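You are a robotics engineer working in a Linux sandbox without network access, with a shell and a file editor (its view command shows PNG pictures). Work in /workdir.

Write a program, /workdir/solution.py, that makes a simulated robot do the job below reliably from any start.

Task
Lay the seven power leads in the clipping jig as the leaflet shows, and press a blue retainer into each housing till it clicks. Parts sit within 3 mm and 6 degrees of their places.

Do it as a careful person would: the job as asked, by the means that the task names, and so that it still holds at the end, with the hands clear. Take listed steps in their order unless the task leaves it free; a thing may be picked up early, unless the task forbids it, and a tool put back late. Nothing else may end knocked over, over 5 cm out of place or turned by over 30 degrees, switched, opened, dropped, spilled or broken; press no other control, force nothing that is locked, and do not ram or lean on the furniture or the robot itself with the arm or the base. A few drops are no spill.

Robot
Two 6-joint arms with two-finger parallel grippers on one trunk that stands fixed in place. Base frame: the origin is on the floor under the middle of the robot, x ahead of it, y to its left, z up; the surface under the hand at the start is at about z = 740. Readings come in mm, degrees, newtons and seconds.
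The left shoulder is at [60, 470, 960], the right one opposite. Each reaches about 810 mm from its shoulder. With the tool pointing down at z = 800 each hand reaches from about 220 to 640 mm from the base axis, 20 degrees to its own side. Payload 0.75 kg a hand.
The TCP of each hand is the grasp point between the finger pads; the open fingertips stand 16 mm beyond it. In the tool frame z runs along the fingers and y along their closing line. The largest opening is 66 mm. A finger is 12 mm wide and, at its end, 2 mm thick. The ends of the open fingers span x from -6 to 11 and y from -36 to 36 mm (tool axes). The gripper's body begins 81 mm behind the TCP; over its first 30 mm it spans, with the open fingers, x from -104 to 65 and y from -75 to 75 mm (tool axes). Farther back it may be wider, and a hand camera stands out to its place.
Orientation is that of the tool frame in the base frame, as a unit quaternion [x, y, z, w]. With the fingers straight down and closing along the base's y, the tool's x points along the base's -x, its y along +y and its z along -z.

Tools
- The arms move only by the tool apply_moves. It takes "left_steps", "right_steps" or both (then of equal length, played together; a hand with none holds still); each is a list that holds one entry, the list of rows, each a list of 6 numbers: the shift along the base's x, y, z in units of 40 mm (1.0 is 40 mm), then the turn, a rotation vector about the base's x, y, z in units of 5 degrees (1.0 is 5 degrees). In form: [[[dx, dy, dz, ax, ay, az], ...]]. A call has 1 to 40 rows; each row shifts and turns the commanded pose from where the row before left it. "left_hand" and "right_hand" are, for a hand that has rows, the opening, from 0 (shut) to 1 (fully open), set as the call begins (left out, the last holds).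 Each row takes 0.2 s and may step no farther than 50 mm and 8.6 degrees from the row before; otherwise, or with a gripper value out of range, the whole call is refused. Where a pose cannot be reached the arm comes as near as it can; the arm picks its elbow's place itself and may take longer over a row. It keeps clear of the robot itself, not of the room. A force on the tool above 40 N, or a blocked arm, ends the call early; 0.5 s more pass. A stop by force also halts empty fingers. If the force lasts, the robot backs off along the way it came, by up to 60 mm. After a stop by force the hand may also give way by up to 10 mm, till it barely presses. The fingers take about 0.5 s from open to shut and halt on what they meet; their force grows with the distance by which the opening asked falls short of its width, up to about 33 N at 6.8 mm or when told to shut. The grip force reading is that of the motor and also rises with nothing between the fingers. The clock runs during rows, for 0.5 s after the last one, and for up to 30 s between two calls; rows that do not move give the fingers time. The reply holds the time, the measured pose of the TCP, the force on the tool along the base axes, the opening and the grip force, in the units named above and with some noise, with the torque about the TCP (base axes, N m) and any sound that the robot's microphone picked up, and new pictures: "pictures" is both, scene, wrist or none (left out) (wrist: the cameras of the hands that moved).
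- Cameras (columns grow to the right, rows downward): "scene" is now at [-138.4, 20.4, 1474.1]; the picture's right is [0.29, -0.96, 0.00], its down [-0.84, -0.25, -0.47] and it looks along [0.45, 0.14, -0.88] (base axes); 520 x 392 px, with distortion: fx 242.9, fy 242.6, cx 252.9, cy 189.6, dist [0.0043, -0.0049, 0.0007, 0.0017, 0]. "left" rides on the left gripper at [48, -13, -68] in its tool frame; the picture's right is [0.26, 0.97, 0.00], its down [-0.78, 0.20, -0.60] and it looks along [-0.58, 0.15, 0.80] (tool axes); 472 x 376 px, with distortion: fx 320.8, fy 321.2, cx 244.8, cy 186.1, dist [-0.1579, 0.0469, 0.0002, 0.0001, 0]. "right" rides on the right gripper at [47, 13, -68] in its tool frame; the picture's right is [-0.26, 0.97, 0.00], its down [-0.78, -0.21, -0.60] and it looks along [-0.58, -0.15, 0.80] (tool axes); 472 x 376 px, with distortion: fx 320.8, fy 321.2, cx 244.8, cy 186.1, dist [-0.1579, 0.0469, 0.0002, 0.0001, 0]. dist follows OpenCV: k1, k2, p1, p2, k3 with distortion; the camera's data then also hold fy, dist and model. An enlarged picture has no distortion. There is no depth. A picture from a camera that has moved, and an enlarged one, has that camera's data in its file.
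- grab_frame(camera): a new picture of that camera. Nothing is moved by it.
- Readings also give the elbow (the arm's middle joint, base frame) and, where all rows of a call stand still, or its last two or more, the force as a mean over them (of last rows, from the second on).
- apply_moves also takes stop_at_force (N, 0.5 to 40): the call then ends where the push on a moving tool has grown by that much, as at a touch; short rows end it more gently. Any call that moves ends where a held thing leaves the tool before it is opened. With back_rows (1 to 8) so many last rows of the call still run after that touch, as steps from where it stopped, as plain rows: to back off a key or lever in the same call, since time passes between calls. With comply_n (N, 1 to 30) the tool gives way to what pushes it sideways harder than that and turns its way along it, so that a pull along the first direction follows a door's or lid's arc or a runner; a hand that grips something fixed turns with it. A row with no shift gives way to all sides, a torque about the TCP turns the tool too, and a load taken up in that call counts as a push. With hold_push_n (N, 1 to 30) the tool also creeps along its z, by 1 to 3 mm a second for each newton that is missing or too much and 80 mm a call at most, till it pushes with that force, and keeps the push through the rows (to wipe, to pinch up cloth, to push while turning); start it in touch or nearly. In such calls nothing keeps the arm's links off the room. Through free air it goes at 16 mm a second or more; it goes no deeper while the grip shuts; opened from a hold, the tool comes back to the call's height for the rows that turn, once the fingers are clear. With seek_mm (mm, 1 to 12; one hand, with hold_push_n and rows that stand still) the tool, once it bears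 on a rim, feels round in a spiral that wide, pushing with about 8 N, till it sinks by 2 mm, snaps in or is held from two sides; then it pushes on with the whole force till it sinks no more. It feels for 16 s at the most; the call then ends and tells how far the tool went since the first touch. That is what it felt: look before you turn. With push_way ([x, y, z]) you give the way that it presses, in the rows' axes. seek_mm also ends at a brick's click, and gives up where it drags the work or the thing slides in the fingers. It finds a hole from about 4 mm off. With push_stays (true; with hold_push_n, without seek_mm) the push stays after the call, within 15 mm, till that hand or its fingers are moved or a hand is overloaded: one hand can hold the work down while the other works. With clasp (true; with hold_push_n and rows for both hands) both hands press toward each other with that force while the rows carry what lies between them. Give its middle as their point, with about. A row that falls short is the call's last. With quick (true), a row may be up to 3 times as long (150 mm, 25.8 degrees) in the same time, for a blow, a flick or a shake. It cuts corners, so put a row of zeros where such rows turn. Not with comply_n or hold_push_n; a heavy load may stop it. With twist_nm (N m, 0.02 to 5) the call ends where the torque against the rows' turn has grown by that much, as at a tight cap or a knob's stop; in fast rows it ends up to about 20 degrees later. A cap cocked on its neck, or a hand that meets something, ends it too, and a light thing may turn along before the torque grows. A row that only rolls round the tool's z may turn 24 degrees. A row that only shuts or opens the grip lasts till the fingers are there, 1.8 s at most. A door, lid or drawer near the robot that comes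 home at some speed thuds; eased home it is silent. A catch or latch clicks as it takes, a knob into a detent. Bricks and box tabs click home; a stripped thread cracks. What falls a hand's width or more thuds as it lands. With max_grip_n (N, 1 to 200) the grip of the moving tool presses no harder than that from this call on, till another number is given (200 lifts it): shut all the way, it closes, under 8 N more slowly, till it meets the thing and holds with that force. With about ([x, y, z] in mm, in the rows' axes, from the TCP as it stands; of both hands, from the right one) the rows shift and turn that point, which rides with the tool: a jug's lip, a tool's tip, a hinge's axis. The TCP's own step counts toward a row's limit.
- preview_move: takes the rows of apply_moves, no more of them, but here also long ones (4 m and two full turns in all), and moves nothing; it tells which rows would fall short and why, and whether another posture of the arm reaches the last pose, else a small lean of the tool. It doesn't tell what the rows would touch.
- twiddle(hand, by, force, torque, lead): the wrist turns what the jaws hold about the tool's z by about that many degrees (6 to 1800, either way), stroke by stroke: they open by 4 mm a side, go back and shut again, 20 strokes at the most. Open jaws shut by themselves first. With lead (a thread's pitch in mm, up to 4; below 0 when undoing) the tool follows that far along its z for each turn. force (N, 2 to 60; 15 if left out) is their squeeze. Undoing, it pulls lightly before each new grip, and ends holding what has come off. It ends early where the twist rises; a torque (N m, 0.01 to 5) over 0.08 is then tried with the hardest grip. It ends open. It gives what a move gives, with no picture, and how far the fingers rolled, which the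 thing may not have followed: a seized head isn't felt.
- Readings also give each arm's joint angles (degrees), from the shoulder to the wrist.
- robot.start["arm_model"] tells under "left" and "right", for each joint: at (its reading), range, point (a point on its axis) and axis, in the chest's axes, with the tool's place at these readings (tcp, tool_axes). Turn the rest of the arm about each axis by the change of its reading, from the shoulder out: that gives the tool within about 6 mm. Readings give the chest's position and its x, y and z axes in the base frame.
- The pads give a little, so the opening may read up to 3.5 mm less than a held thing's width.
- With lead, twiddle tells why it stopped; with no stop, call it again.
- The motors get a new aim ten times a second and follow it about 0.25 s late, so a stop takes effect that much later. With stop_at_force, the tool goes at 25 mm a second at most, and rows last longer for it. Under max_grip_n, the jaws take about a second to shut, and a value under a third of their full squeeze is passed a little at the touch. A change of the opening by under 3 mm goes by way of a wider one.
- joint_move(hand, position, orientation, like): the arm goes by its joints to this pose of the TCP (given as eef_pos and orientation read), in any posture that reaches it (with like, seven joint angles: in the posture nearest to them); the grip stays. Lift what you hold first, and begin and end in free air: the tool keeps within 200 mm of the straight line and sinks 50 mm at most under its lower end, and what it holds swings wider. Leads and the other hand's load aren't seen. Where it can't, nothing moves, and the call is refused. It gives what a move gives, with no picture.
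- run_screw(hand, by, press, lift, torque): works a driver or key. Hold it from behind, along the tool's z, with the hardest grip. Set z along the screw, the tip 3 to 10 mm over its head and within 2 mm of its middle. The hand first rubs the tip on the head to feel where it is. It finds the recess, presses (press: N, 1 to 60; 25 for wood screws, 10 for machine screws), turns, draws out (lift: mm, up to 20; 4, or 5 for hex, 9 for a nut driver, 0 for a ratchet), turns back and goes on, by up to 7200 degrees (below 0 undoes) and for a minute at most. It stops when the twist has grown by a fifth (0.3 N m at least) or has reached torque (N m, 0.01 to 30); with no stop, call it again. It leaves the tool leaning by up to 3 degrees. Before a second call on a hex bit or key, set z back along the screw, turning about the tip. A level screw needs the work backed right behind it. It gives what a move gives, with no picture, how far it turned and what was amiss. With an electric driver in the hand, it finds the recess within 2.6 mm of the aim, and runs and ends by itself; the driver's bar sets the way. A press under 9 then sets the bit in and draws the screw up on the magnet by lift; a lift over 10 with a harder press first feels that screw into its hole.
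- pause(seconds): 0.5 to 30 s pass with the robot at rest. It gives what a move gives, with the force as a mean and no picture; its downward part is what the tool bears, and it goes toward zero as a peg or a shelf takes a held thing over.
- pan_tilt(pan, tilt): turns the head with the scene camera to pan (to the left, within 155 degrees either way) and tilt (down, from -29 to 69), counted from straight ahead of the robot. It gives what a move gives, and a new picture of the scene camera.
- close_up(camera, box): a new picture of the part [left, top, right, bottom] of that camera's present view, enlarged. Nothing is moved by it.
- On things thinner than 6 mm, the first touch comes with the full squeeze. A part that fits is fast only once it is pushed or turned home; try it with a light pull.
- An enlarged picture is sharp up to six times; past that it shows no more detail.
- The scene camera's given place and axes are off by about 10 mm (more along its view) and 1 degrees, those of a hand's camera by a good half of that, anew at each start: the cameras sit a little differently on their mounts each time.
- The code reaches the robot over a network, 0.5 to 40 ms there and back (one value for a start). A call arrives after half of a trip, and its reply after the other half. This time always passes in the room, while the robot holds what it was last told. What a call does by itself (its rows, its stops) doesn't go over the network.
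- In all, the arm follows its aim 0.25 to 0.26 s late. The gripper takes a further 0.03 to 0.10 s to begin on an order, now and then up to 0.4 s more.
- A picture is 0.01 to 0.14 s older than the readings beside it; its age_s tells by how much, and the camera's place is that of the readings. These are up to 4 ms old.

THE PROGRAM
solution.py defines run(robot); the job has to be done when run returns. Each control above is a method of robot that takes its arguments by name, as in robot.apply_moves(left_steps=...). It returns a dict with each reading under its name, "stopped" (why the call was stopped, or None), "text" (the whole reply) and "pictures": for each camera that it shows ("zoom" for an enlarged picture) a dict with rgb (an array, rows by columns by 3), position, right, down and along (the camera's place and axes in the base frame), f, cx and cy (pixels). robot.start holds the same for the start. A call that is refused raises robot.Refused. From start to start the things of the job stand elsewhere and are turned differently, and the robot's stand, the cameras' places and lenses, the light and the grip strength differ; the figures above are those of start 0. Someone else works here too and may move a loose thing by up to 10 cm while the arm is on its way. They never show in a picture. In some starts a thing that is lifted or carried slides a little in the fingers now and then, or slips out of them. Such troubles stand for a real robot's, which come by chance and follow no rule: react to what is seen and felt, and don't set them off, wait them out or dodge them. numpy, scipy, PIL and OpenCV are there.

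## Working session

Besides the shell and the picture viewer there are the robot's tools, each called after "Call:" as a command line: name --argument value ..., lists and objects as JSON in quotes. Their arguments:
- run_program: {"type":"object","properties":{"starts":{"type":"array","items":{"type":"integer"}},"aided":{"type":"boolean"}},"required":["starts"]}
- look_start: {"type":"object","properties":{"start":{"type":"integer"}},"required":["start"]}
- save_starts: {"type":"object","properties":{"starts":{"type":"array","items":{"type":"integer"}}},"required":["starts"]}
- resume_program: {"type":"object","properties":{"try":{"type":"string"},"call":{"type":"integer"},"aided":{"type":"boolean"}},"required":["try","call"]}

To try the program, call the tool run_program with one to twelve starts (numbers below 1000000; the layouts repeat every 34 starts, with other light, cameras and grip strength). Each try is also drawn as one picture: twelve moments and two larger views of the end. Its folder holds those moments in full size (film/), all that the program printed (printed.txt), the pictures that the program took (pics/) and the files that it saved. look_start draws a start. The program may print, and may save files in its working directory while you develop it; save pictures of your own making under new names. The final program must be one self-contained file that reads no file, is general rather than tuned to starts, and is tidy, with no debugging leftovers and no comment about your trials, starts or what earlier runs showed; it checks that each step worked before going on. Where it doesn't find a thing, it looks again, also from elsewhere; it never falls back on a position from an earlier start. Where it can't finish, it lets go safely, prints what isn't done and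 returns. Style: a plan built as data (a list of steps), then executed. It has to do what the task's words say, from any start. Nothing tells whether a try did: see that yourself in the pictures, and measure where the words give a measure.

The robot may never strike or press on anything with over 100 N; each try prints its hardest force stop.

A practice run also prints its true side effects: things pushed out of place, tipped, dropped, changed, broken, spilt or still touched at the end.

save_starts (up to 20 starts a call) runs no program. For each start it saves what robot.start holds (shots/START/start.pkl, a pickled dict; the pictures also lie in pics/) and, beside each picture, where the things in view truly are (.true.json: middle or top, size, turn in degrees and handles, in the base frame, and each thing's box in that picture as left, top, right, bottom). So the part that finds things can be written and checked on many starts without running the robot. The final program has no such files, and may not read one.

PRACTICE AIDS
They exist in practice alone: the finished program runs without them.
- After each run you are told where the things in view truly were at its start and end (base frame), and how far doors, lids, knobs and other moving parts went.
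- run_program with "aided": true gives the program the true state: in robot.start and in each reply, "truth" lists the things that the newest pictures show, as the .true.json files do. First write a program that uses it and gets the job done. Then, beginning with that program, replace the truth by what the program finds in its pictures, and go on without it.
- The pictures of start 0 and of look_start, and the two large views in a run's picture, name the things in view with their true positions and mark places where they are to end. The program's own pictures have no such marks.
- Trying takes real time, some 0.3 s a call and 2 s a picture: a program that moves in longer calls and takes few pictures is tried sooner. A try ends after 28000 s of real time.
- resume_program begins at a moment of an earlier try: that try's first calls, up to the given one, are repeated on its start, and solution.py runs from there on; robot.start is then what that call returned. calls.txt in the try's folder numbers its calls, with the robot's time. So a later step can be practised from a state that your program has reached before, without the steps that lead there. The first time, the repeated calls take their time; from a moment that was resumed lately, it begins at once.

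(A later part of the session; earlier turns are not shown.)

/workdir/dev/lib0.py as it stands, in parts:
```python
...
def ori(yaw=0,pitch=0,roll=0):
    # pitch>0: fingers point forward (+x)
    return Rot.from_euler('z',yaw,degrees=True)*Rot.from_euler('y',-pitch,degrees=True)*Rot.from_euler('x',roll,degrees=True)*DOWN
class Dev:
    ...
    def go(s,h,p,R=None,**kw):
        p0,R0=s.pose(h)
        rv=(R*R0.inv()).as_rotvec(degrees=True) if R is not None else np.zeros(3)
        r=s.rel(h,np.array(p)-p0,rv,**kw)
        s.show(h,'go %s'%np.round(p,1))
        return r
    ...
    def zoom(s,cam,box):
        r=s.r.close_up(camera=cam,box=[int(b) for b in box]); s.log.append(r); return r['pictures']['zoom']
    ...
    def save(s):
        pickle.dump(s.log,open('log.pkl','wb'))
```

```bash
cd /workdir; cut -c1-400 runs/003_start0/printed.txt | head -50; cat runs/003_start0/calls.txt | cut -c1-300; ls runs/003_start0
```

```text
/workdir/runs/003_start0
go [ 400  400 1000] t 1.5 p [ 402.7  399.5 1000. ] rv [ 0.   0.3 -0.1] F [7.5, -1.1, 2.4] w 65.9 g 0.0 None 
go [520 110 900] t 2.7 p [393.6 -12.  970.7] rv [-0.2  0.3  0.2] F [-3.2, -3.7, 0.7] w 65.9 g 0.1 None 
clock: 2.7
left_eef_pos: [402.7, 400.1, 999.8]
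left_orientation: [0.0, 1.0, 0.0, -0.003]
left_force: [7.6, -0.8, 0.9]
left_torque: [0.08, 0.12, -0.01]
left_gripper_width: 65.9
left_grasp_force: 0.1
left_joint angles: [11.5, -0.4, 0.0, 102.1, 0.1, 78.7, 11.4]
left_elbow: [116.0, 459.0, 1260.0]
right_eef_pos: [393.6, -12.0, 970.7]
right_orientation: [-0.002, 1.0, -0.002, -0.003]
right_force: [-3.2, -3.7, 0.7]
right_torque: [0.13, -0.08, 0.0]
right_gripper_width: 65.9
right_grasp_force: 0.1
right_joint angles: [53.9, 56.8, 0.0, 14.6, 0.2, 109.0, 53.7]
right_elbow: [227.1, -241.1, 1075.0]
right hand out of reach, approached as far as the arm can: row 3 (row 3: the arm is stretched; short by 15.0 mm and 0.0 degrees)
right joints allow a turn about the tool's z of: [120.0, -220.0]
chest position: [0.0, 0.1, 960.2]
chest axes: [[1.0, 0.0, 0.0], [0.0, 1.0, 0.0], [0.0, 0.0, 1.0]]
head pan, tilt: [16.6, 61.9]
dict_keys(['stopped', 'text', 'clock', 'left_eef_pos', 'left_orientation', 'left_force', 'left_torque', 'left_gripper_width', 'left_grasp_force', 'left_joint angles', 'left_elbow', 'right_eef_pos', 'right_orientation', 'right_force', 'right_torque', 'right_gripper_width', 'right_grasp_force', 'right_joint angles', 'right_elbow', 'right hand out of reach, approached as far as the arm can', "right j
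[{'name': 'power lead', 'centre': [525.0, 306.0, 750.0], 'size': [22.0, 20.0, 59.0], 'yaw': -87.0, 'tilt': 90, 'foot_top_z': [740.0, 761.0]}, {'name': 'power lead', 'centre': [467.0, 411.0, 750.0], 'size': [22.0, 20.0, 59.0], 'yaw': -92.0, 'tilt': 90, 'foot_top_z': [740.0, 761.0]}, {'name': 'power lead', 'centre': [602.0, 449.0, 750.0], 'size': [22.0, 20.0, 59.0], 'yaw': -121.0, 'tilt': 90, 'foot_
go [580 110 800] t 3.4 p [393.5 -12.6 967.1] rv [-0.6  0.5  0.2] F [-3.9, -6.3, 0.0] w 65.9 g 0.1 None 
go [550 -40 800] t 4.3 p [415.1 -19.5 948.9] rv [-0.3  0.3  0. ] F [-2.3, -4.1, 0.8] w 65.9 g 0.1 None 
go [400  54 790] t 5.7 p [401.7  16.9 859.3] rv [-0.7  0.5  0.3] F [0.5, 1.2, -1.4] w 65.9 g 0.1 None 
go [520 110 960] t 6.4 p [404.5  19.2 868.1] rv [ 0.3 -0.7  0.2] F [-1.6, -1.0, 0.6] w 65.9 g 0.0 None 
1 1.5 s apply_moves
2 2.7 s apply_moves
3 3.4 s apply_moves
4 3.4 s close_up
5 4.3 s apply_moves
6 4.3 s close_up
7 5.7 s apply_moves
8 5.7 s close_up
9 6.4 s apply_moves
10 6.4 s close_up
calls.txt
film
film.png
log.pkl
pics
printed.txt
solution.py
```

```bash
cd /workdir; python3 - <<'EOF'
import pickle,numpy as np
np.set_printoptions(suppress=True,precision=2,linewidth=150)
for s in (0,5):
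  d=pickle.load(open(f'shots/{s}/start.pkl','rb'))
  print(d.keys())
  for h in('left','right'):
    m=d['arm_model'][h]
    if s==0: print(h,m)
    P=np.array(m['point']);print(np.linalg.norm(P[3]-P[1]),np.linalg.norm(P[5]-P[3]),np.linalg.norm(np.array(m['tcp'])-P[5]),P[0],P[1])
  print({k:{a:(b if a!='rgb' else b.shape) for a,b in v.items()} for k,v in d['pictures'].items()}['left'])
EOF
```

```text
dict_keys(['stopped', 'text', 'clock', 'left_eef_pos', 'left_orientation', 'left_force', 'left_torque', 'left_gripper_width', 'left_grasp_force', 'left_joint angles', 'left_elbow', 'right_eef_pos', 'right_orientation', 'right_force', 'right_torque', 'right_gripper_width', 'right_grasp_force', 'right_joint angles', 'right_elbow', 'chest position', 'chest axes', 'head pan, tilt', 'pictures', 'arm_model'])
left {'at': [25.46, 9.63, 0.0, 86.12, -0.03, 85.2, 25.38], 'range': [[-175.0, 175.0], [-104.0, 70.0], [0.0, 0.0], [2.0, 178.0], [-175.0, 175.0], [-105.0, 126.0], [-175.0, 175.0]], 'point': [[60.0, 470.0, -48.0], [60.0, 470.0, 0.0], [60.0, 470.0, 0.0], [158.3, 423.2, 285.8], [338.0, 337.6, 265.8], [427.8, 294.8, 255.8], [426.3, 295.6, 151.0]], 'axis': [[0.0, 0.0, -1.0], [0.4299, 0.9029, 0.0], [0.0, 0.0, 0.0], [0.4299, 0.9029, 0.0], [-0.8983, 0.4278, 0.1001], [0.43, 0.9028, 0.0005], [0.0147, -0.0075, 0.9999]], 'slides': [False, False, False, False, False, False, False], 'tcp': [424.9, 296.4, 56.1], 'tool_axes': [[-0.9999, 0.0007, 0.014], [0.0008, 1.0, 0.0075], [-0.014, 0.0075, -0.9999]]}
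305.83454677325125 300.02801535856617 199.7274643107452 [ 60. 470. -48.] [ 60. 470.   0.]
right {'at': [54.91, 30.33, 0.0, 58.34, 0.15, 92.32, 54.61], 'range': [[-175.0, 175.0], [-104.0, 70.0], [0.0, 0.0], [2.0, 178.0], [-175.0, 175.0], [-105.0, 126.0], [-175.0, 175.0]], 'point': [[60.0, -470.0, -48.1], [60.0, -470.0, 0.0], [60.0, -470.0, 0.0], [176.6, -304.0, 228.9], [291.6, -140.4, 233.5], [349.0, -58.6, 235.8], [347.8, -59.9, 131.1]], 'axis': [[0.0, 0.0, 1.0], [-0.8183, 0.5748, 0.0], [0.0, 0.0, 0.0], [-0.8183, 0.5748, 0.0], [0.5747, 0.8181, 0.0232], [-0.8183, 0.5748, 0.0026], [-0.0121, -0.0126, -0.9998]], 'slides': [False, False, False, False, False, False, False], 'tcp': [346.7, -61.1, 36.1], 'tool_axes': [[-0.9999, -0.0045, 0.0113], [-0.0047, 0.9999, -0.0126], [-0.0113, -0.0126, -0.9999]]}
305.8541645948278 299.98421625145545 199.72889125011434 [  60.  -470.   -48.1] [  60. -470.    0.]
{'position': array([ 378.5,  283.5, 1084.1]), 'right': array([-0.25,  0.97,  0.01]), 'down': array([0.78, 0.2 , 0.59]), 'along': array([ 0.57,  0.16, -0.81]), 'f': 320.8, 'cx': 244.8, 'cy': 186.1, 'fy': 321.2, 'dist': array([-0.16,  0.05,  0.  ,  0.  ,  0.  ]), 'model': 'radial', 'age_s': 0.065, 'rgb': (376, 472, 3)}
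dict_keys(['stopped', 'text', 'clock', 'left_eef_pos', 'left_orientation', 'left_force', 'left_torque', 'left_gripper_width', 'left_grasp_force', 'left_joint angles', 'left_elbow', 'right_eef_pos', 'right_orientation', 'right_force', 'right_torque', 'right_gripper_width', 'right_grasp_force', 'right_joint angles', 'right_elbow', 'chest position', 'chest axes', 'head pan, tilt', 'pictures', 'arm_model'])
305.85239904241394 300.0263155124897 199.82454804152567 [ 60. 470. -48.] [ 60. 470.   0.]
305.8078318159952 299.9867163725754 199.72468550482188 [  60.  -470.   -48.1] [  60. -470.    0.]
{'position': array([ 394.7,  318.5, 1082.9]), 'right': array([-0.25,  0.97,  0.01]), 'down': array([0.78, 0.2 , 0.59]), 'along': array([ 0.57,  0.16, -0.81]), 'f': 320.8, 'cx': 244.8, 'cy': 186.1, 'fy': 321.2, 'dist': array([-0.16,  0.05,  0.  ,  0.  ,  0.  ]), 'model': 'radial', 'age_s': 0.034, 'rgb': (376, 472, 3)}
```

```bash
cd /workdir; cat > dev/top.py <<'EOF'
import pickle,numpy as np,cv2,json,sys
def proj(c,P):
    d=np.asarray(P,float)-np.array(c['position'])
    x=d@np.array(c['right']);y=d@np.array(c['down']);z=d@np.array(c['along'])
    x=x/z;y=y/z
    if 'dist' in c:
        k1,k2,p1,p2,k3=c['dist'];r2=x*x+y*y;g=1+k1*r2+k2*r2*r2+k3*r2**3
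        x,y=x*g+2*p1*x*y+p2*(r2+2*x*x),y*g+p1*(r2+2*y*y)+2*p2*x*y
    return np.stack([c['f']*x+c['cx'],c.get('fy',c['f'])*y+c['cy']],-1)
def back(c,uv,z):
    uv=np.asarray(uv,float)
    d=((uv[...,0]-c['cx'])/c['f'])[...,None]*np.array(c['right'])+((uv[...,1]-c['cy'])/c['f'])[...,None]*np.array(c['down'])+np.array(c['along'])
    p=np.array(c['position']);return p+d*((z-p[2])/d[...,2])[...,None]
def top(c,x0,x1,y0,y1,z,res):
    X,Y=np.meshgrid(np.arange(x1,x0,-res),np.arange(y1,y0,-res),indexing='ij')
    uv=proj(c,np.stack([X,Y,np.full_like(X,z)],-1)).astype(np.float32)
    return cv2.remap(c['rgb'],uv[...,0],uv[...,1],cv2.INTER_LINEAR)
if __name__=='__main__':
    c=json.load(open('runs/002_start0/pics/002_zoom.json'))
    print(back(c,[(31,187),(365,270),(101,27),(406,96),(41,177),(359,257)],748))
    for s in range(20):
        d=pickle.load(open(f'shots/{s}/start.pkl','rb'))
        im=top(d['pictures']['scene'],200,750,-350,450,748,2.)
        g=im.astype(float).max(2); g=g/np.median(g)
        m=cv2.morphologyEx((g<0.6).astype(np.uint8),cv2.MORPH_OPEN,np.ones((41,41)))
        n,l,st,ce=cv2.connectedComponentsWithStats(m)
        out=[]
        for i in range(1,n):
            (u,v),(a,b),an=cv2.minAreaRect(np.argwhere(l==i)[:,::-1].astype(np.float32))
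            if a<b: a,b,an=b,a,an-90
            if 110<a<160 and 60<b<110: out.append((round(750-2*v),round(450-2*u),round(2*a),round(2*b),round(-an,1)))
        print(s,out)
EOF
python3 dev/top.py
```

```text
[[458.25230772 291.54463607 748.        ]
 [452.93661091   3.39938747 748.        ]
 [660.0921947  292.97201178 748.        ]
 [654.1495834    5.86736926 748.        ]
 [471.19394246 287.03466059 748.        ]
 [464.56810877  10.65292224 748.        ]]
0 [(564, 150, 284, 188, -0.0)]
1 []
2 [(486, 144, 280, 180, -0.0)]
3 [(439, 136, 276, 170, -0.0)]
4 []
5 [(470, 138, 276, 176, -0.0)]
6 [(504, 31, 286, 188, -0.0)]
7 []
8 [(574, 35, 274, 176, -0.0)]
9 [(434, 131, 274, 176, -0.0)]
10 [(523, 54, 268, 166, -0.0)]
11 [(503, 172, 280, 182, -0.0)]
12 [(469, -15, 274, 174, -0.0)]
13 [(458, 48, 280, 136, -0.0)]
14 [(455, 148, 284, 182, 0.0)]
15 [(489, 86, 284, 182, -0.0)]
16 []
17 []
18 []
19 [(403, 38, 272, 170, -0.0)]
```

```bash
cd /workdir/dev; cat > e1.py <<'EOF'
def run(robot):
    d=Dev(robot)
    d.go('right',[380,-150,950],ori())
    d.go('left',[500,230,900],ori(0,0),pictures='wrist')
    d.go('left',[600,230,800],ori(0,20),pictures='wrist')
    d.zoom('left',[120,20,360,210])
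    d.go('left',[610,230,790],ori(0,45),pictures='wrist')
    d.zoom('left',[120,20,360,210])
    d.go('left',[545,306,795],ori(0,0),pictures='wrist')
    d.zoom('left',[150,20,330,160])
    d.go('left',[530,306,785],ori(0,45),pictures='wrist')
    d.zoom('left',[150,20,330,160])
    d.go('left',[406,211,785],ori(0,0),pictures='wrist')
    d.zoom('left',[150,20,330,160])
    d.go('left',[406,211,785],ori(0,-35),pictures='wrist')
    d.zoom('left',[150,20,330,160])
    d.go('left',[560,220,900],ori(0,45),pictures='wrist')
    d.zoom('left',[120,20,360,210])
    d.save()
EOF
cat lib0.py e1.py > ../solution.py
cat > mont.py <<'EOF'
import sys,cv2,numpy as np
out=sys.argv[1];nc=int(sys.argv[2]);sc=float(sys.argv[3]);fs=sys.argv[4:]
ims=[]
for f in fs:
    im=cv2.imread(f)
    if sc!=1: im=cv2.resize(im,None,fx=sc,fy=sc,interpolation=cv2.INTER_AREA if sc<1 else cv2.INTER_CUBIC)
    cv2.putText(im,f.split('/')[-1][:-4],(3,14),0,0.5,(0,255,255),1);ims.append(im)
H=max(i.shape[0] for i in ims);W=max(i.shape[1] for i in ims)
nr=-(-len(ims)//nc);M=np.zeros((nr*H,nc*W,3),np.uint8)
for k,i in enumerate(ims): M[k//nc*H:k//nc*H+i.shape[0],k%nc*W:k%nc*W+i.shape[1]]=i
cv2.imwrite(out,M)
EOF
```

```text
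(no output)
```

Call:
run_program --starts '[0]'

```text
start 0: the program ran to its end; ended at 19 s after 16 calls; force stops 1, the hardest at 70 N; side effects: none; picture: runs/004_start0/film.png
truly, at the start (base frame, mm): power lead middle [525.0, 306.0, 750.0], turned -87.0 degrees; power lead middle [467.0, 411.0, 750.0], turned -92.0 degrees; power lead middle [602.0, 449.0, 750.0], turned -121.0 degrees; power lead middle [545.0, -40.0, 750.0], turned -95.0 degrees; power lead middle [532.0, -86.0, 750.0], turned -99.0 degrees; power lead middle [661.0, -152.0, 750.0], turned -108.0 degrees; power lead middle [536.0, -165.0, 750.0], turned -83.0 degrees; power lead retainer middle [406.0, 211.0, 754.0], turned -98.0 degrees; power lead retainer middle [398.0, 172.0, 754.0], turned -102.0 degrees; power lead retainer middle [390.0, 132.0, 754.0], turned -99.0 degrees; power lead retainer middle [383.0, 94.0, 754.0], turned -101.0 degrees; power lead retainer middle [375.0, 54.0, 754.0], turned -99.0 degrees; power lead retainer middle [367.0, 15.0, 754.0], turned -100.0 degrees; power lead retainer middle [359.0, -23.0, 754.0], turned -107.0 degrees; retainer rest middle [382.0, 94.0, 745.0], turned -101.0 degrees; pink lead small plug middle [451.0, 514.0, 746.0], turned -90.0 degrees
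truly, at the end (base frame, mm): power lead middle [525.0, 306.0, 750.0], turned -87.0 degrees; power lead middle [467.0, 411.0, 750.0], turned -92.0 degrees; power lead middle [602.0, 449.0, 750.0], turned -121.0 degrees; power lead middle [545.0, -40.0, 750.0], turned -95.0 degrees; power lead middle [532.0, -86.0, 750.0], turned -99.0 degrees; power lead middle [661.0, -152.0, 750.0], turned -108.0 degrees; power lead middle [536.0, -165.0, 750.0], turned -83.0 degrees; power lead retainer middle [406.0, 211.0, 754.0], turned -98.0 degrees; power lead retainer middle [398.0, 172.0, 754.0], turned -102.0 degrees; power lead retainer middle [390.0, 132.0, 754.0], turned -99.0 degrees; power lead retainer middle [383.0, 94.0, 754.0], turned -101.0 degrees; power lead retainer middle [375.0, 54.0, 754.0], turned -99.0 degrees; power lead retainer middle [367.0, 15.0, 754.0], turned -100.0 degrees; power lead retainer middle [359.0, -23.0, 754.0], turned -107.0 degrees; leaflet middle [815.0, 174.0, 873.0], turned -109.0 degrees; retainer rest middle [382.0, 94.0, 745.0], turned -101.0 degrees
go [ 380 -150  950] t 1.5 p [ 382.  -149.9  946. ] rv [-0.5  0.9 -0.3] F [8.3, 7.6, 0.4] w 65.9 g 0.0 None 
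go [500 230 900] t 3.5 p [498.4 231.8 901. ] rv [0.1 0.3 0. ] F [-7.4, 4.4, 0.2] w 65.9 g 0.1 None 
go [600 230 800] t 5.2 p [597.7 228.7 797.5] rv [ -0.1 -19.9  -0.5] F [-8.1, 4.3, 2.4] w 65.9 g 0.0 None 
go [610 230 790] t 6.9 p [595.7 234.6 779.8] rv [  3.2 -39.4  -2.7] F [-6.6, 4.5, 3.5] w 65.5 g 0.1 stopped in row 6 (left hand): the force on the tool passed its limit at 70 N (the readings are from after the stop); the commanded pose is now the measured one 
go [545 306 795] t 9.0 p [547.2 304.  799.4] rv [ 0.2 -0.2  0.8] F [-8.3, 2.8, 1.5] w 62.8 g 0.1 None 
go [530 306 785] t 11.4 p [530.8 305.7 781.7] rv [ -0.4 -44.4  -0.2] F [3.7, -2.4, -1.7] w 62.8 g 0.0 None 
go [406 211 785] t 13.7 p [403.5 213.4 790.3] rv [ 0.2 -0.9  0.3] F [-4.9, 3.8, 2.0] w 62.8 g 0.0 None 
go [406 211 785] t 15.7 p [406.2 209.5 784.6] rv [ 0.2 35.   0.1] F [-8.7, 4.6, 1.1] w 62.8 g 0.1 None 
go [560 220 900] t 19.2 p [563.4 222.6 883.5] rv [  0.7 -43.6  -0.6] F [7.8, -5.7, -4.6] w 62.8 g 0.1 None
```

```bash
cd /workdir; R=$(ls -d runs/*|tail -1); python3 dev/mont.py /tmp/m.png 4 1 $(ls $R/pics/*.png | grep -v 000_)
```

```text
(no output)
```

View /tmp/m.png

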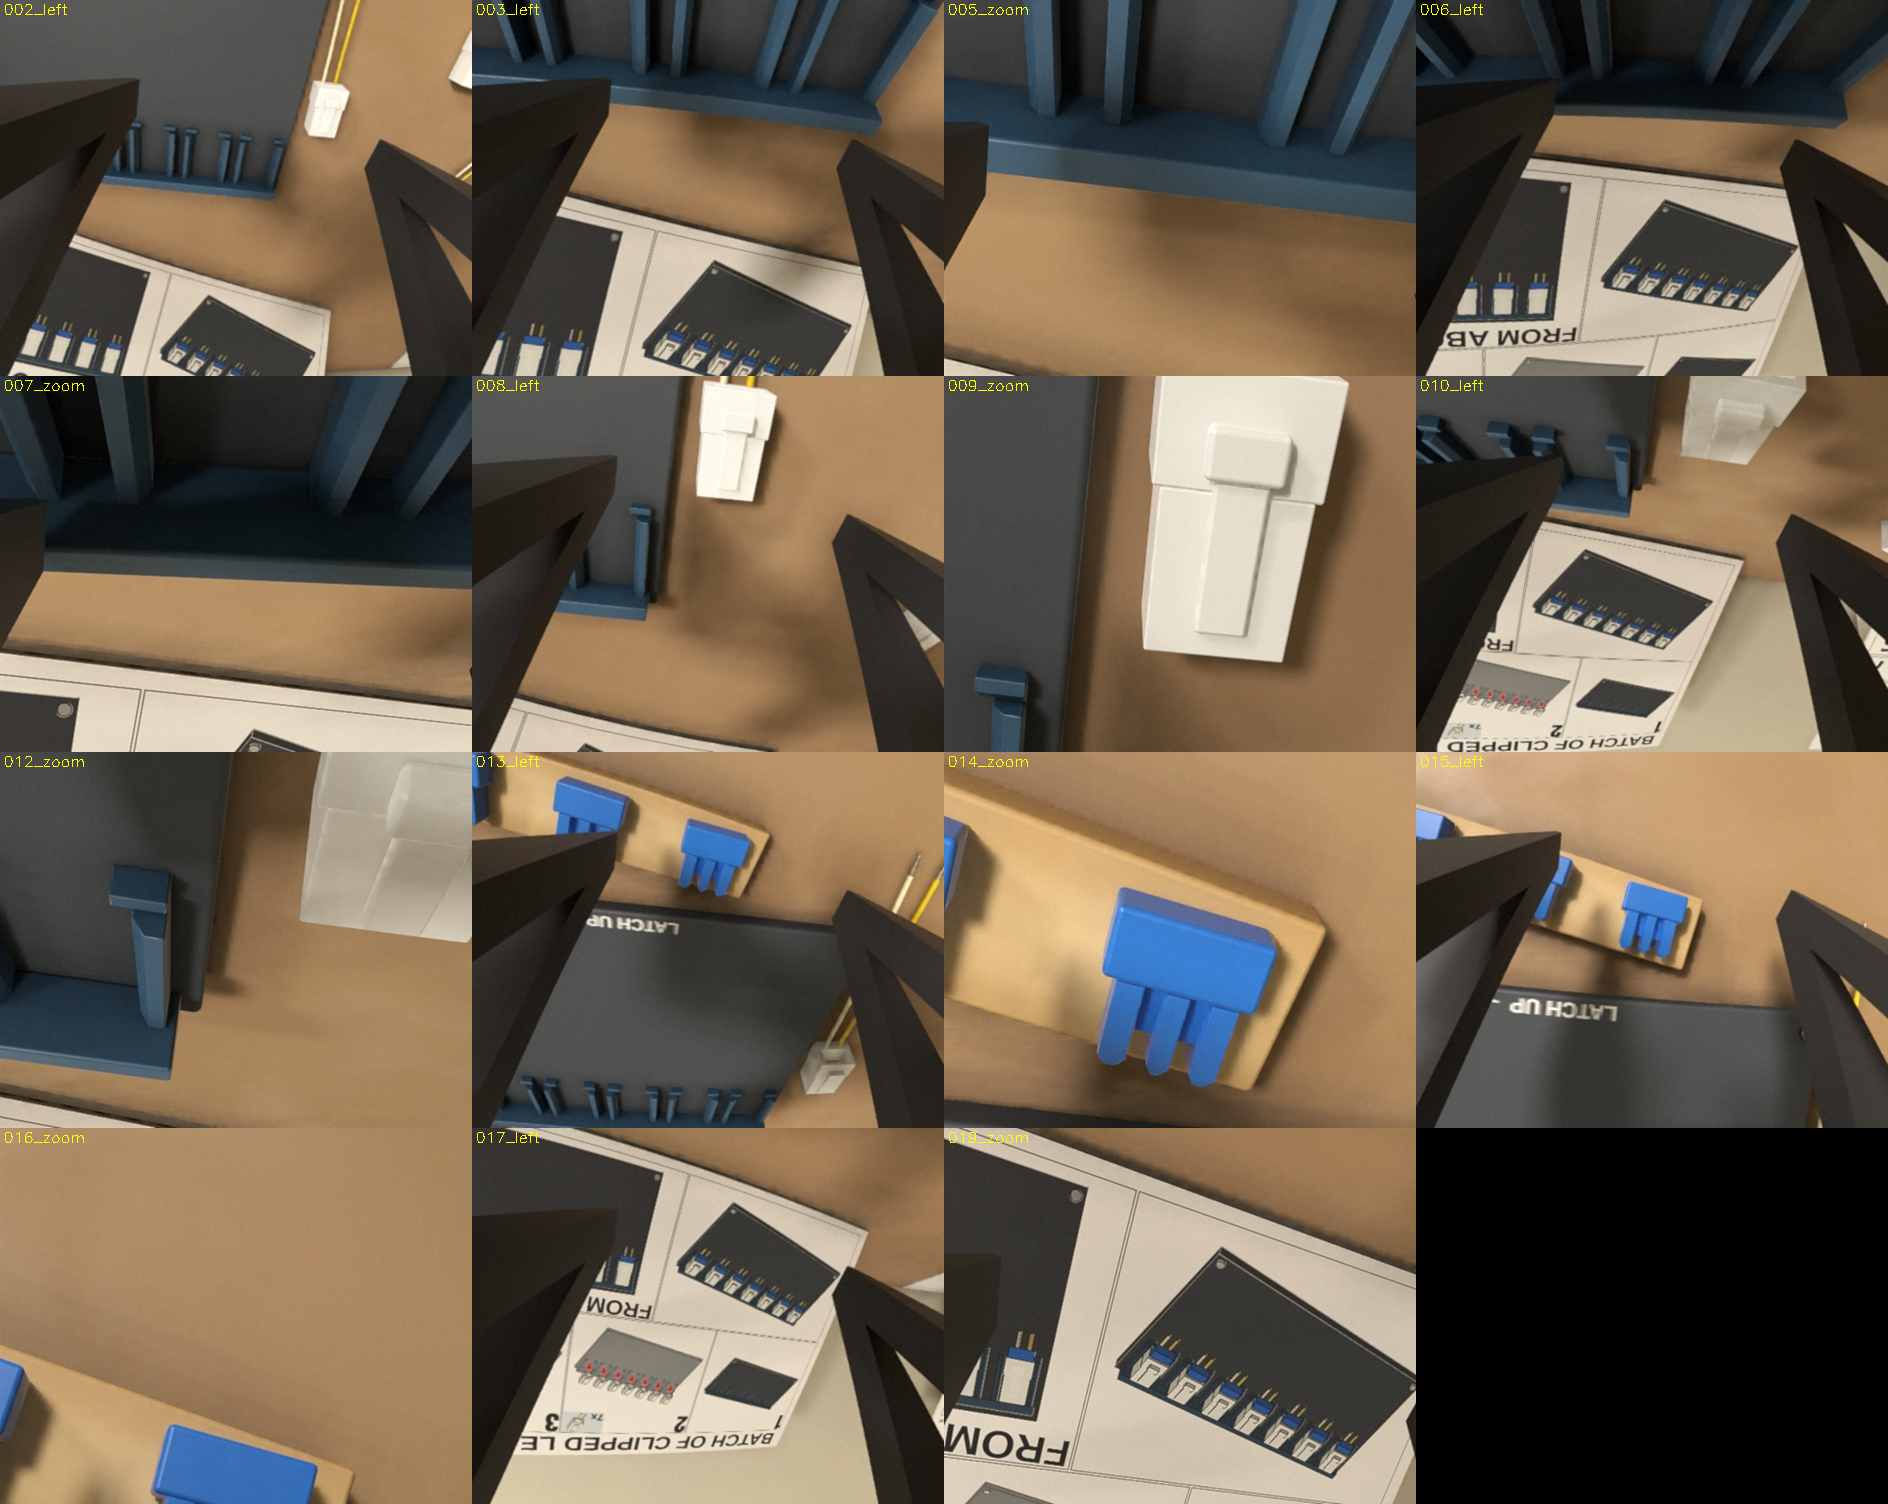

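```bash
cd /workdir/dev; cat >> lib0.py <<'EOF'
def proj(c,P):
    d=np.asarray(P,float)-np.array(c['position'])
    x=d@np.array(c['right']);y=d@np.array(c['down']);z=d@np.array(c['along'])
    x=x/z;y=y/z
    if 'dist' in c:
        k1,k2,p1,p2,k3=c['dist'];r2=x*x+y*y;g=1+k1*r2+k2*r2*r2+k3*r2**3
        x,y=x*g+2*p1*x*y+p2*(r2+2*x*x),y*g+p1*(r2+2*y*y)+2*p2*x*y
    return np.stack([c['f']*x+c['cx'],c.get('fy',c['f'])*y+c['cy']],-1)
def zat(d,cam,P,w):
    c=d.last['pictures'][cam];u,v=proj(c,P);h=w*376/472
    u=np.clip(u,w/2,472-w/2);v=np.clip(v,h/2,376-h/2)
    return d.zoom(cam,[u-w/2,v-h/2,u+w/2,v+h/2])
EOF
cat > e1.py <<'EOF'
def run(robot):
    d=Dev(robot)
    d.go('right',[380,-150,950],ori())
    H=[535,306,752]
    d.go('left',[420,300,850],ori(0,0))
    d.go('left',[400,306,790],ori(0,25),pictures='wrist')
    zat(d,'left',H,90)
    d.go('left',[470,306,785],ori(0,20),pictures='wrist')
    zat(d,'left',H,150)
    d.go('left',[480,260,820],ori(0,0))
    d.go('left',[500,250,795],ori(50,10),pictures='wrist')
    zat(d,'left',H,170)
    d.go('left',[500,230,800],ori(0,20),pictures='wrist')
    zat(d,'left',[600,230,750],170)
    d.go('left',[540,300,830],ori(-60,0))
    d.go('left',[560,320,800],ori(-70,10),pictures='wrist')
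    zat(d,'left',[600,240,750],170)
    d.go('left',[560,200,900],ori(0,30))
    d.go('left',[640,180,960],ori(0,55),pictures='wrist')
    d.zoom('left',[130,130,370,320])
    d.go('left',[400,260,850],ori(0,0))
    d.go('left',[400,270,780],ori(-90,0),pictures='wrist')
    zat(d,'left',[406,211,754],130)
    d.save()
EOF
cat lib0.py e1.py > ../solution.py
```

```text
(no output)
```

Call:
run_program --starts '[0]'

```text
start 0: the program ran to its end; ended at 29 s after 20 calls; force stops 0; side effects: none; picture: runs/005_start0/film.png
truly, at the start (base frame, mm): power lead middle [525.0, 306.0, 750.0], turned -87.0 degrees; power lead middle [467.0, 411.0, 750.0], turned -92.0 degrees; power lead middle [602.0, 449.0, 750.0], turned -121.0 degrees; power lead middle [545.0, -40.0, 750.0], turned -95.0 degrees; power lead middle [532.0, -86.0, 750.0], turned -99.0 degrees; power lead middle [661.0, -152.0, 750.0], turned -108.0 degrees; power lead middle [536.0, -165.0, 750.0], turned -83.0 degrees; power lead retainer middle [406.0, 211.0, 754.0], turned -98.0 degrees; power lead retainer middle [398.0, 172.0, 754.0], turned -102.0 degrees; power lead retainer middle [390.0, 132.0, 754.0], turned -99.0 degrees; power lead retainer middle [383.0, 94.0, 754.0], turned -101.0 degrees; power lead retainer middle [375.0, 54.0, 754.0], turned -99.0 degrees; power lead retainer middle [367.0, 15.0, 754.0], turned -100.0 degrees; power lead retainer middle [359.0, -23.0, 754.0], turned -107.0 degrees; retainer rest middle [382.0, 94.0, 745.0], turned -101.0 degrees; pink lead small plug middle [451.0, 514.0, 746.0], turned -90.0 degrees
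truly, at the end (base frame, mm): power lead middle [525.0, 306.0, 750.0], turned -87.0 degrees; power lead middle [467.0, 411.0, 750.0], turned -92.0 degrees; power lead middle [602.0, 449.0, 750.0], turned -121.0 degrees; power lead middle [545.0, -40.0, 750.0], turned -95.0 degrees; power lead middle [532.0, -86.0, 750.0], turned -99.0 degrees; power lead middle [661.0, -152.0, 750.0], turned -108.0 degrees; power lead middle [536.0, -165.0, 750.0], turned -83.0 degrees; power lead retainer middle [406.0, 211.0, 754.0], turned -98.0 degrees; power lead retainer middle [398.0, 172.0, 754.0], turned -102.0 degrees; power lead retainer middle [390.0, 132.0, 754.0], turned -99.0 degrees; power lead retainer middle [383.0, 94.0, 754.0], turned -101.0 degrees; power lead retainer middle [375.0, 54.0, 754.0], turned -99.0 degrees; power lead retainer middle [367.0, 15.0, 754.0], turned -100.0 degrees; power lead retainer middle [359.0, -23.0, 754.0], turned -107.0 degrees; retainer rest middle [382.0, 94.0, 745.0], turned -101.0 degrees; pink lead small plug middle [451.0, 514.0, 746.0], turned -90.0 degrees
go [ 380 -150  950] t 1.5 p [ 382.  -149.9  946. ] rv [-0.5  0.9 -0.3] F [8.3, 7.6, 0.4] w 65.9 g 0.0 None 
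go [420 300 850] t 3.5 p [421.  298.7 856.2] rv [-0.5 -0.6  0. ] F [1.2, -0.4, 3.1] w 65.9 g 0.1 None 
go [400 306 790] t 5.2 p [400.6 307.9 790.1] rv [  0.  -25.3   0.1] F [0.7, -0.6, 3.9] w 65.9 g 0.1 None 
go [470 306 785] t 6.5 p [464.8 307.3 779.2] rv [  0.  -19.2  -0.3] F [-5.5, 3.0, 2.1] w 65.9 g 0.0 None 
go [480 260 820] t 8.0 p [479.8 263.5 821.8] rv [0.2 0.1 0.3] F [-7.5, 4.1, 0.6] w 65.9 g 0.1 None 
go [500 250 795] t 10.6 p [500.5 248.8 793.5] rv [ 5.1 -9.5 49.7] F [-6.7, 4.5, 2.3] w 65.9 g 0.2 None 
go [500 230 800] t 13.1 p [498.1 229.9 788.6] rv [  0.5 -18.8   0.3] F [8.6, -5.1, -5.0] w 65.9 g 0.1 None 
go [540 300 830] t 16.0 p [540.4 297.8 840.8] rv [ -2.5   0.1 -60.2] F [-9.5, 3.0, -0.6] w 65.9 g 0.1 None 
go [560 320 800] t 17.3 p [562.3 319.2 803.6] rv [ -6.1  -8.9 -69.6] F [2.3, -0.5, 2.8] w 65.9 g 0.1 None 
go [560 200 900] t 20.7 p [557.3 201.4 885.4] rv [  1.3 -28.8  -0.3] F [-1.4, 0.8, -0.6] w 65.9 g 0.0 None 
go [640 180 960] t 22.4 p [642.5 182.  966.3] rv [ -0.4 -55.2   0. ] F [-8.8, 5.0, 1.0] w 65.9 g 0.1 None 
go [400 260 850] t 25.1 p [398.7 254.1 850.6] rv [ 0.5 -0.2  0. ] F [6.8, -4.2, -4.1] w 65.9 g 0.1 None 
go [400 270 780] t 29.1 p [403.5 271.7 787.9] rv [ -1.9   0.  -89.5] F [0.0, -0.3, 1.8] w 65.9 g 0.0 None
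```

```bash
cd /workdir; R=$(ls -d runs/*|tail -1); python3 dev/mont.py /tmp/m.png 4 1 $(ls $R/pics/*.png | grep -v 000_)
```

```text
(no output)
```

View /tmp/m.png

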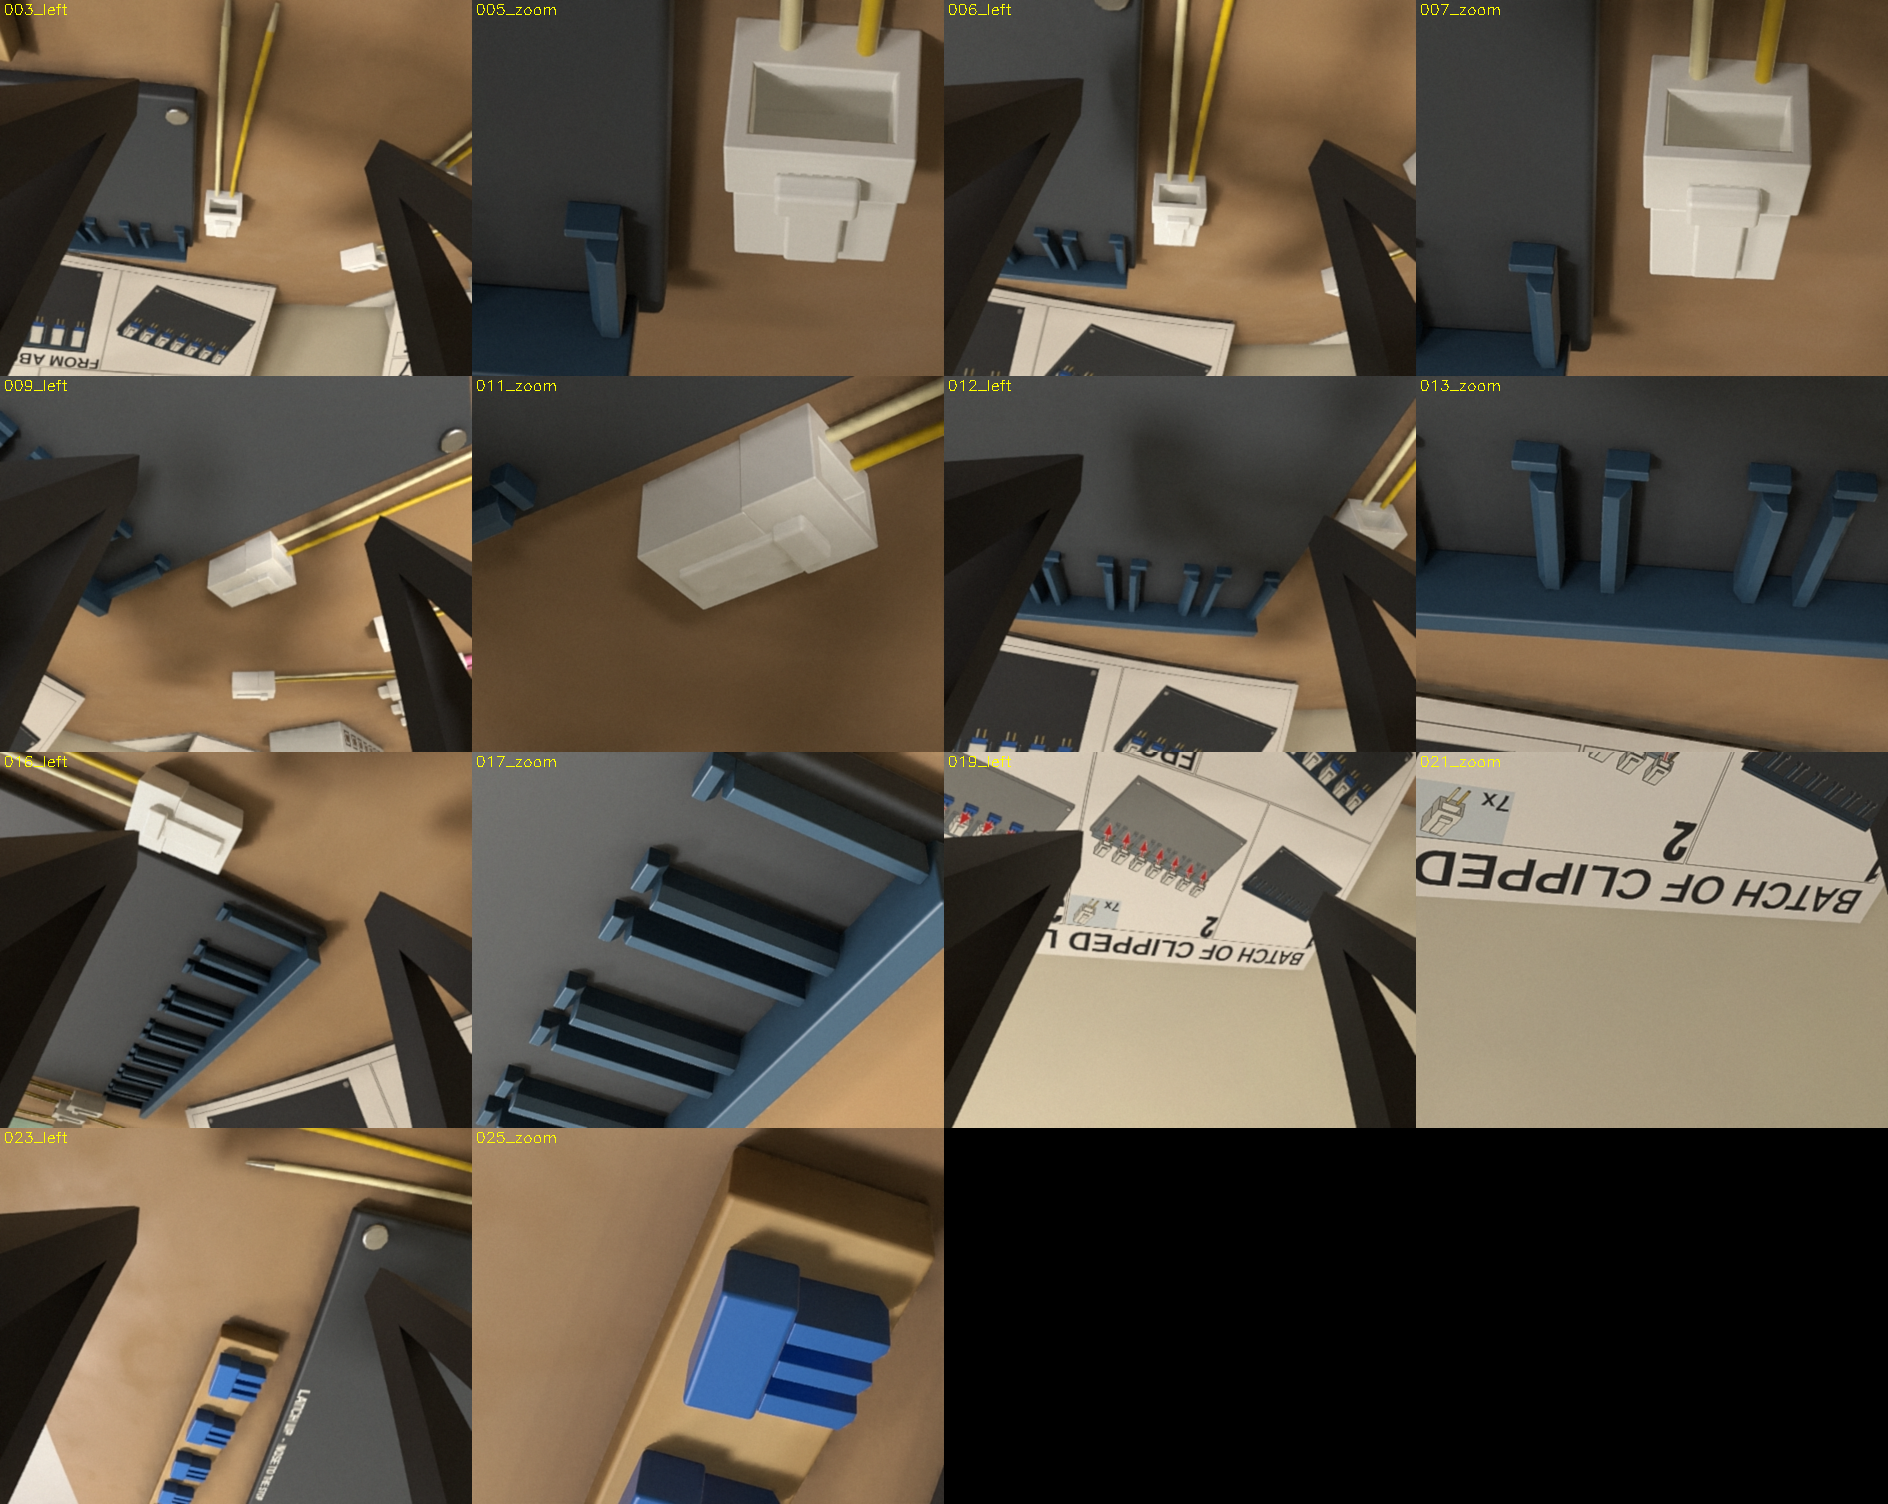

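```bash
cd /workdir; python3 - <<'EOF'
import cv2,numpy as np
def g(f,box,sc):
    im=cv2.imread(f)[box[1]:box[3],box[0]:box[2]].astype(float)/255
    im=(im**0.6*255).astype(np.uint8)
    return cv2.resize(im,None,fx=sc,fy=sc,interpolation=cv2.INTER_CUBIC)
a=g('runs/005_start0/pics/017_zoom.png',(100,0,472,270),2.4)
b=g('runs/005_start0/pics/013_zoom.png',(70,20,442,290),2.4)
cv2.imwrite('/tmp/m.png',np.hstack([a,b]))
EOF
```

```text
(no output)
```

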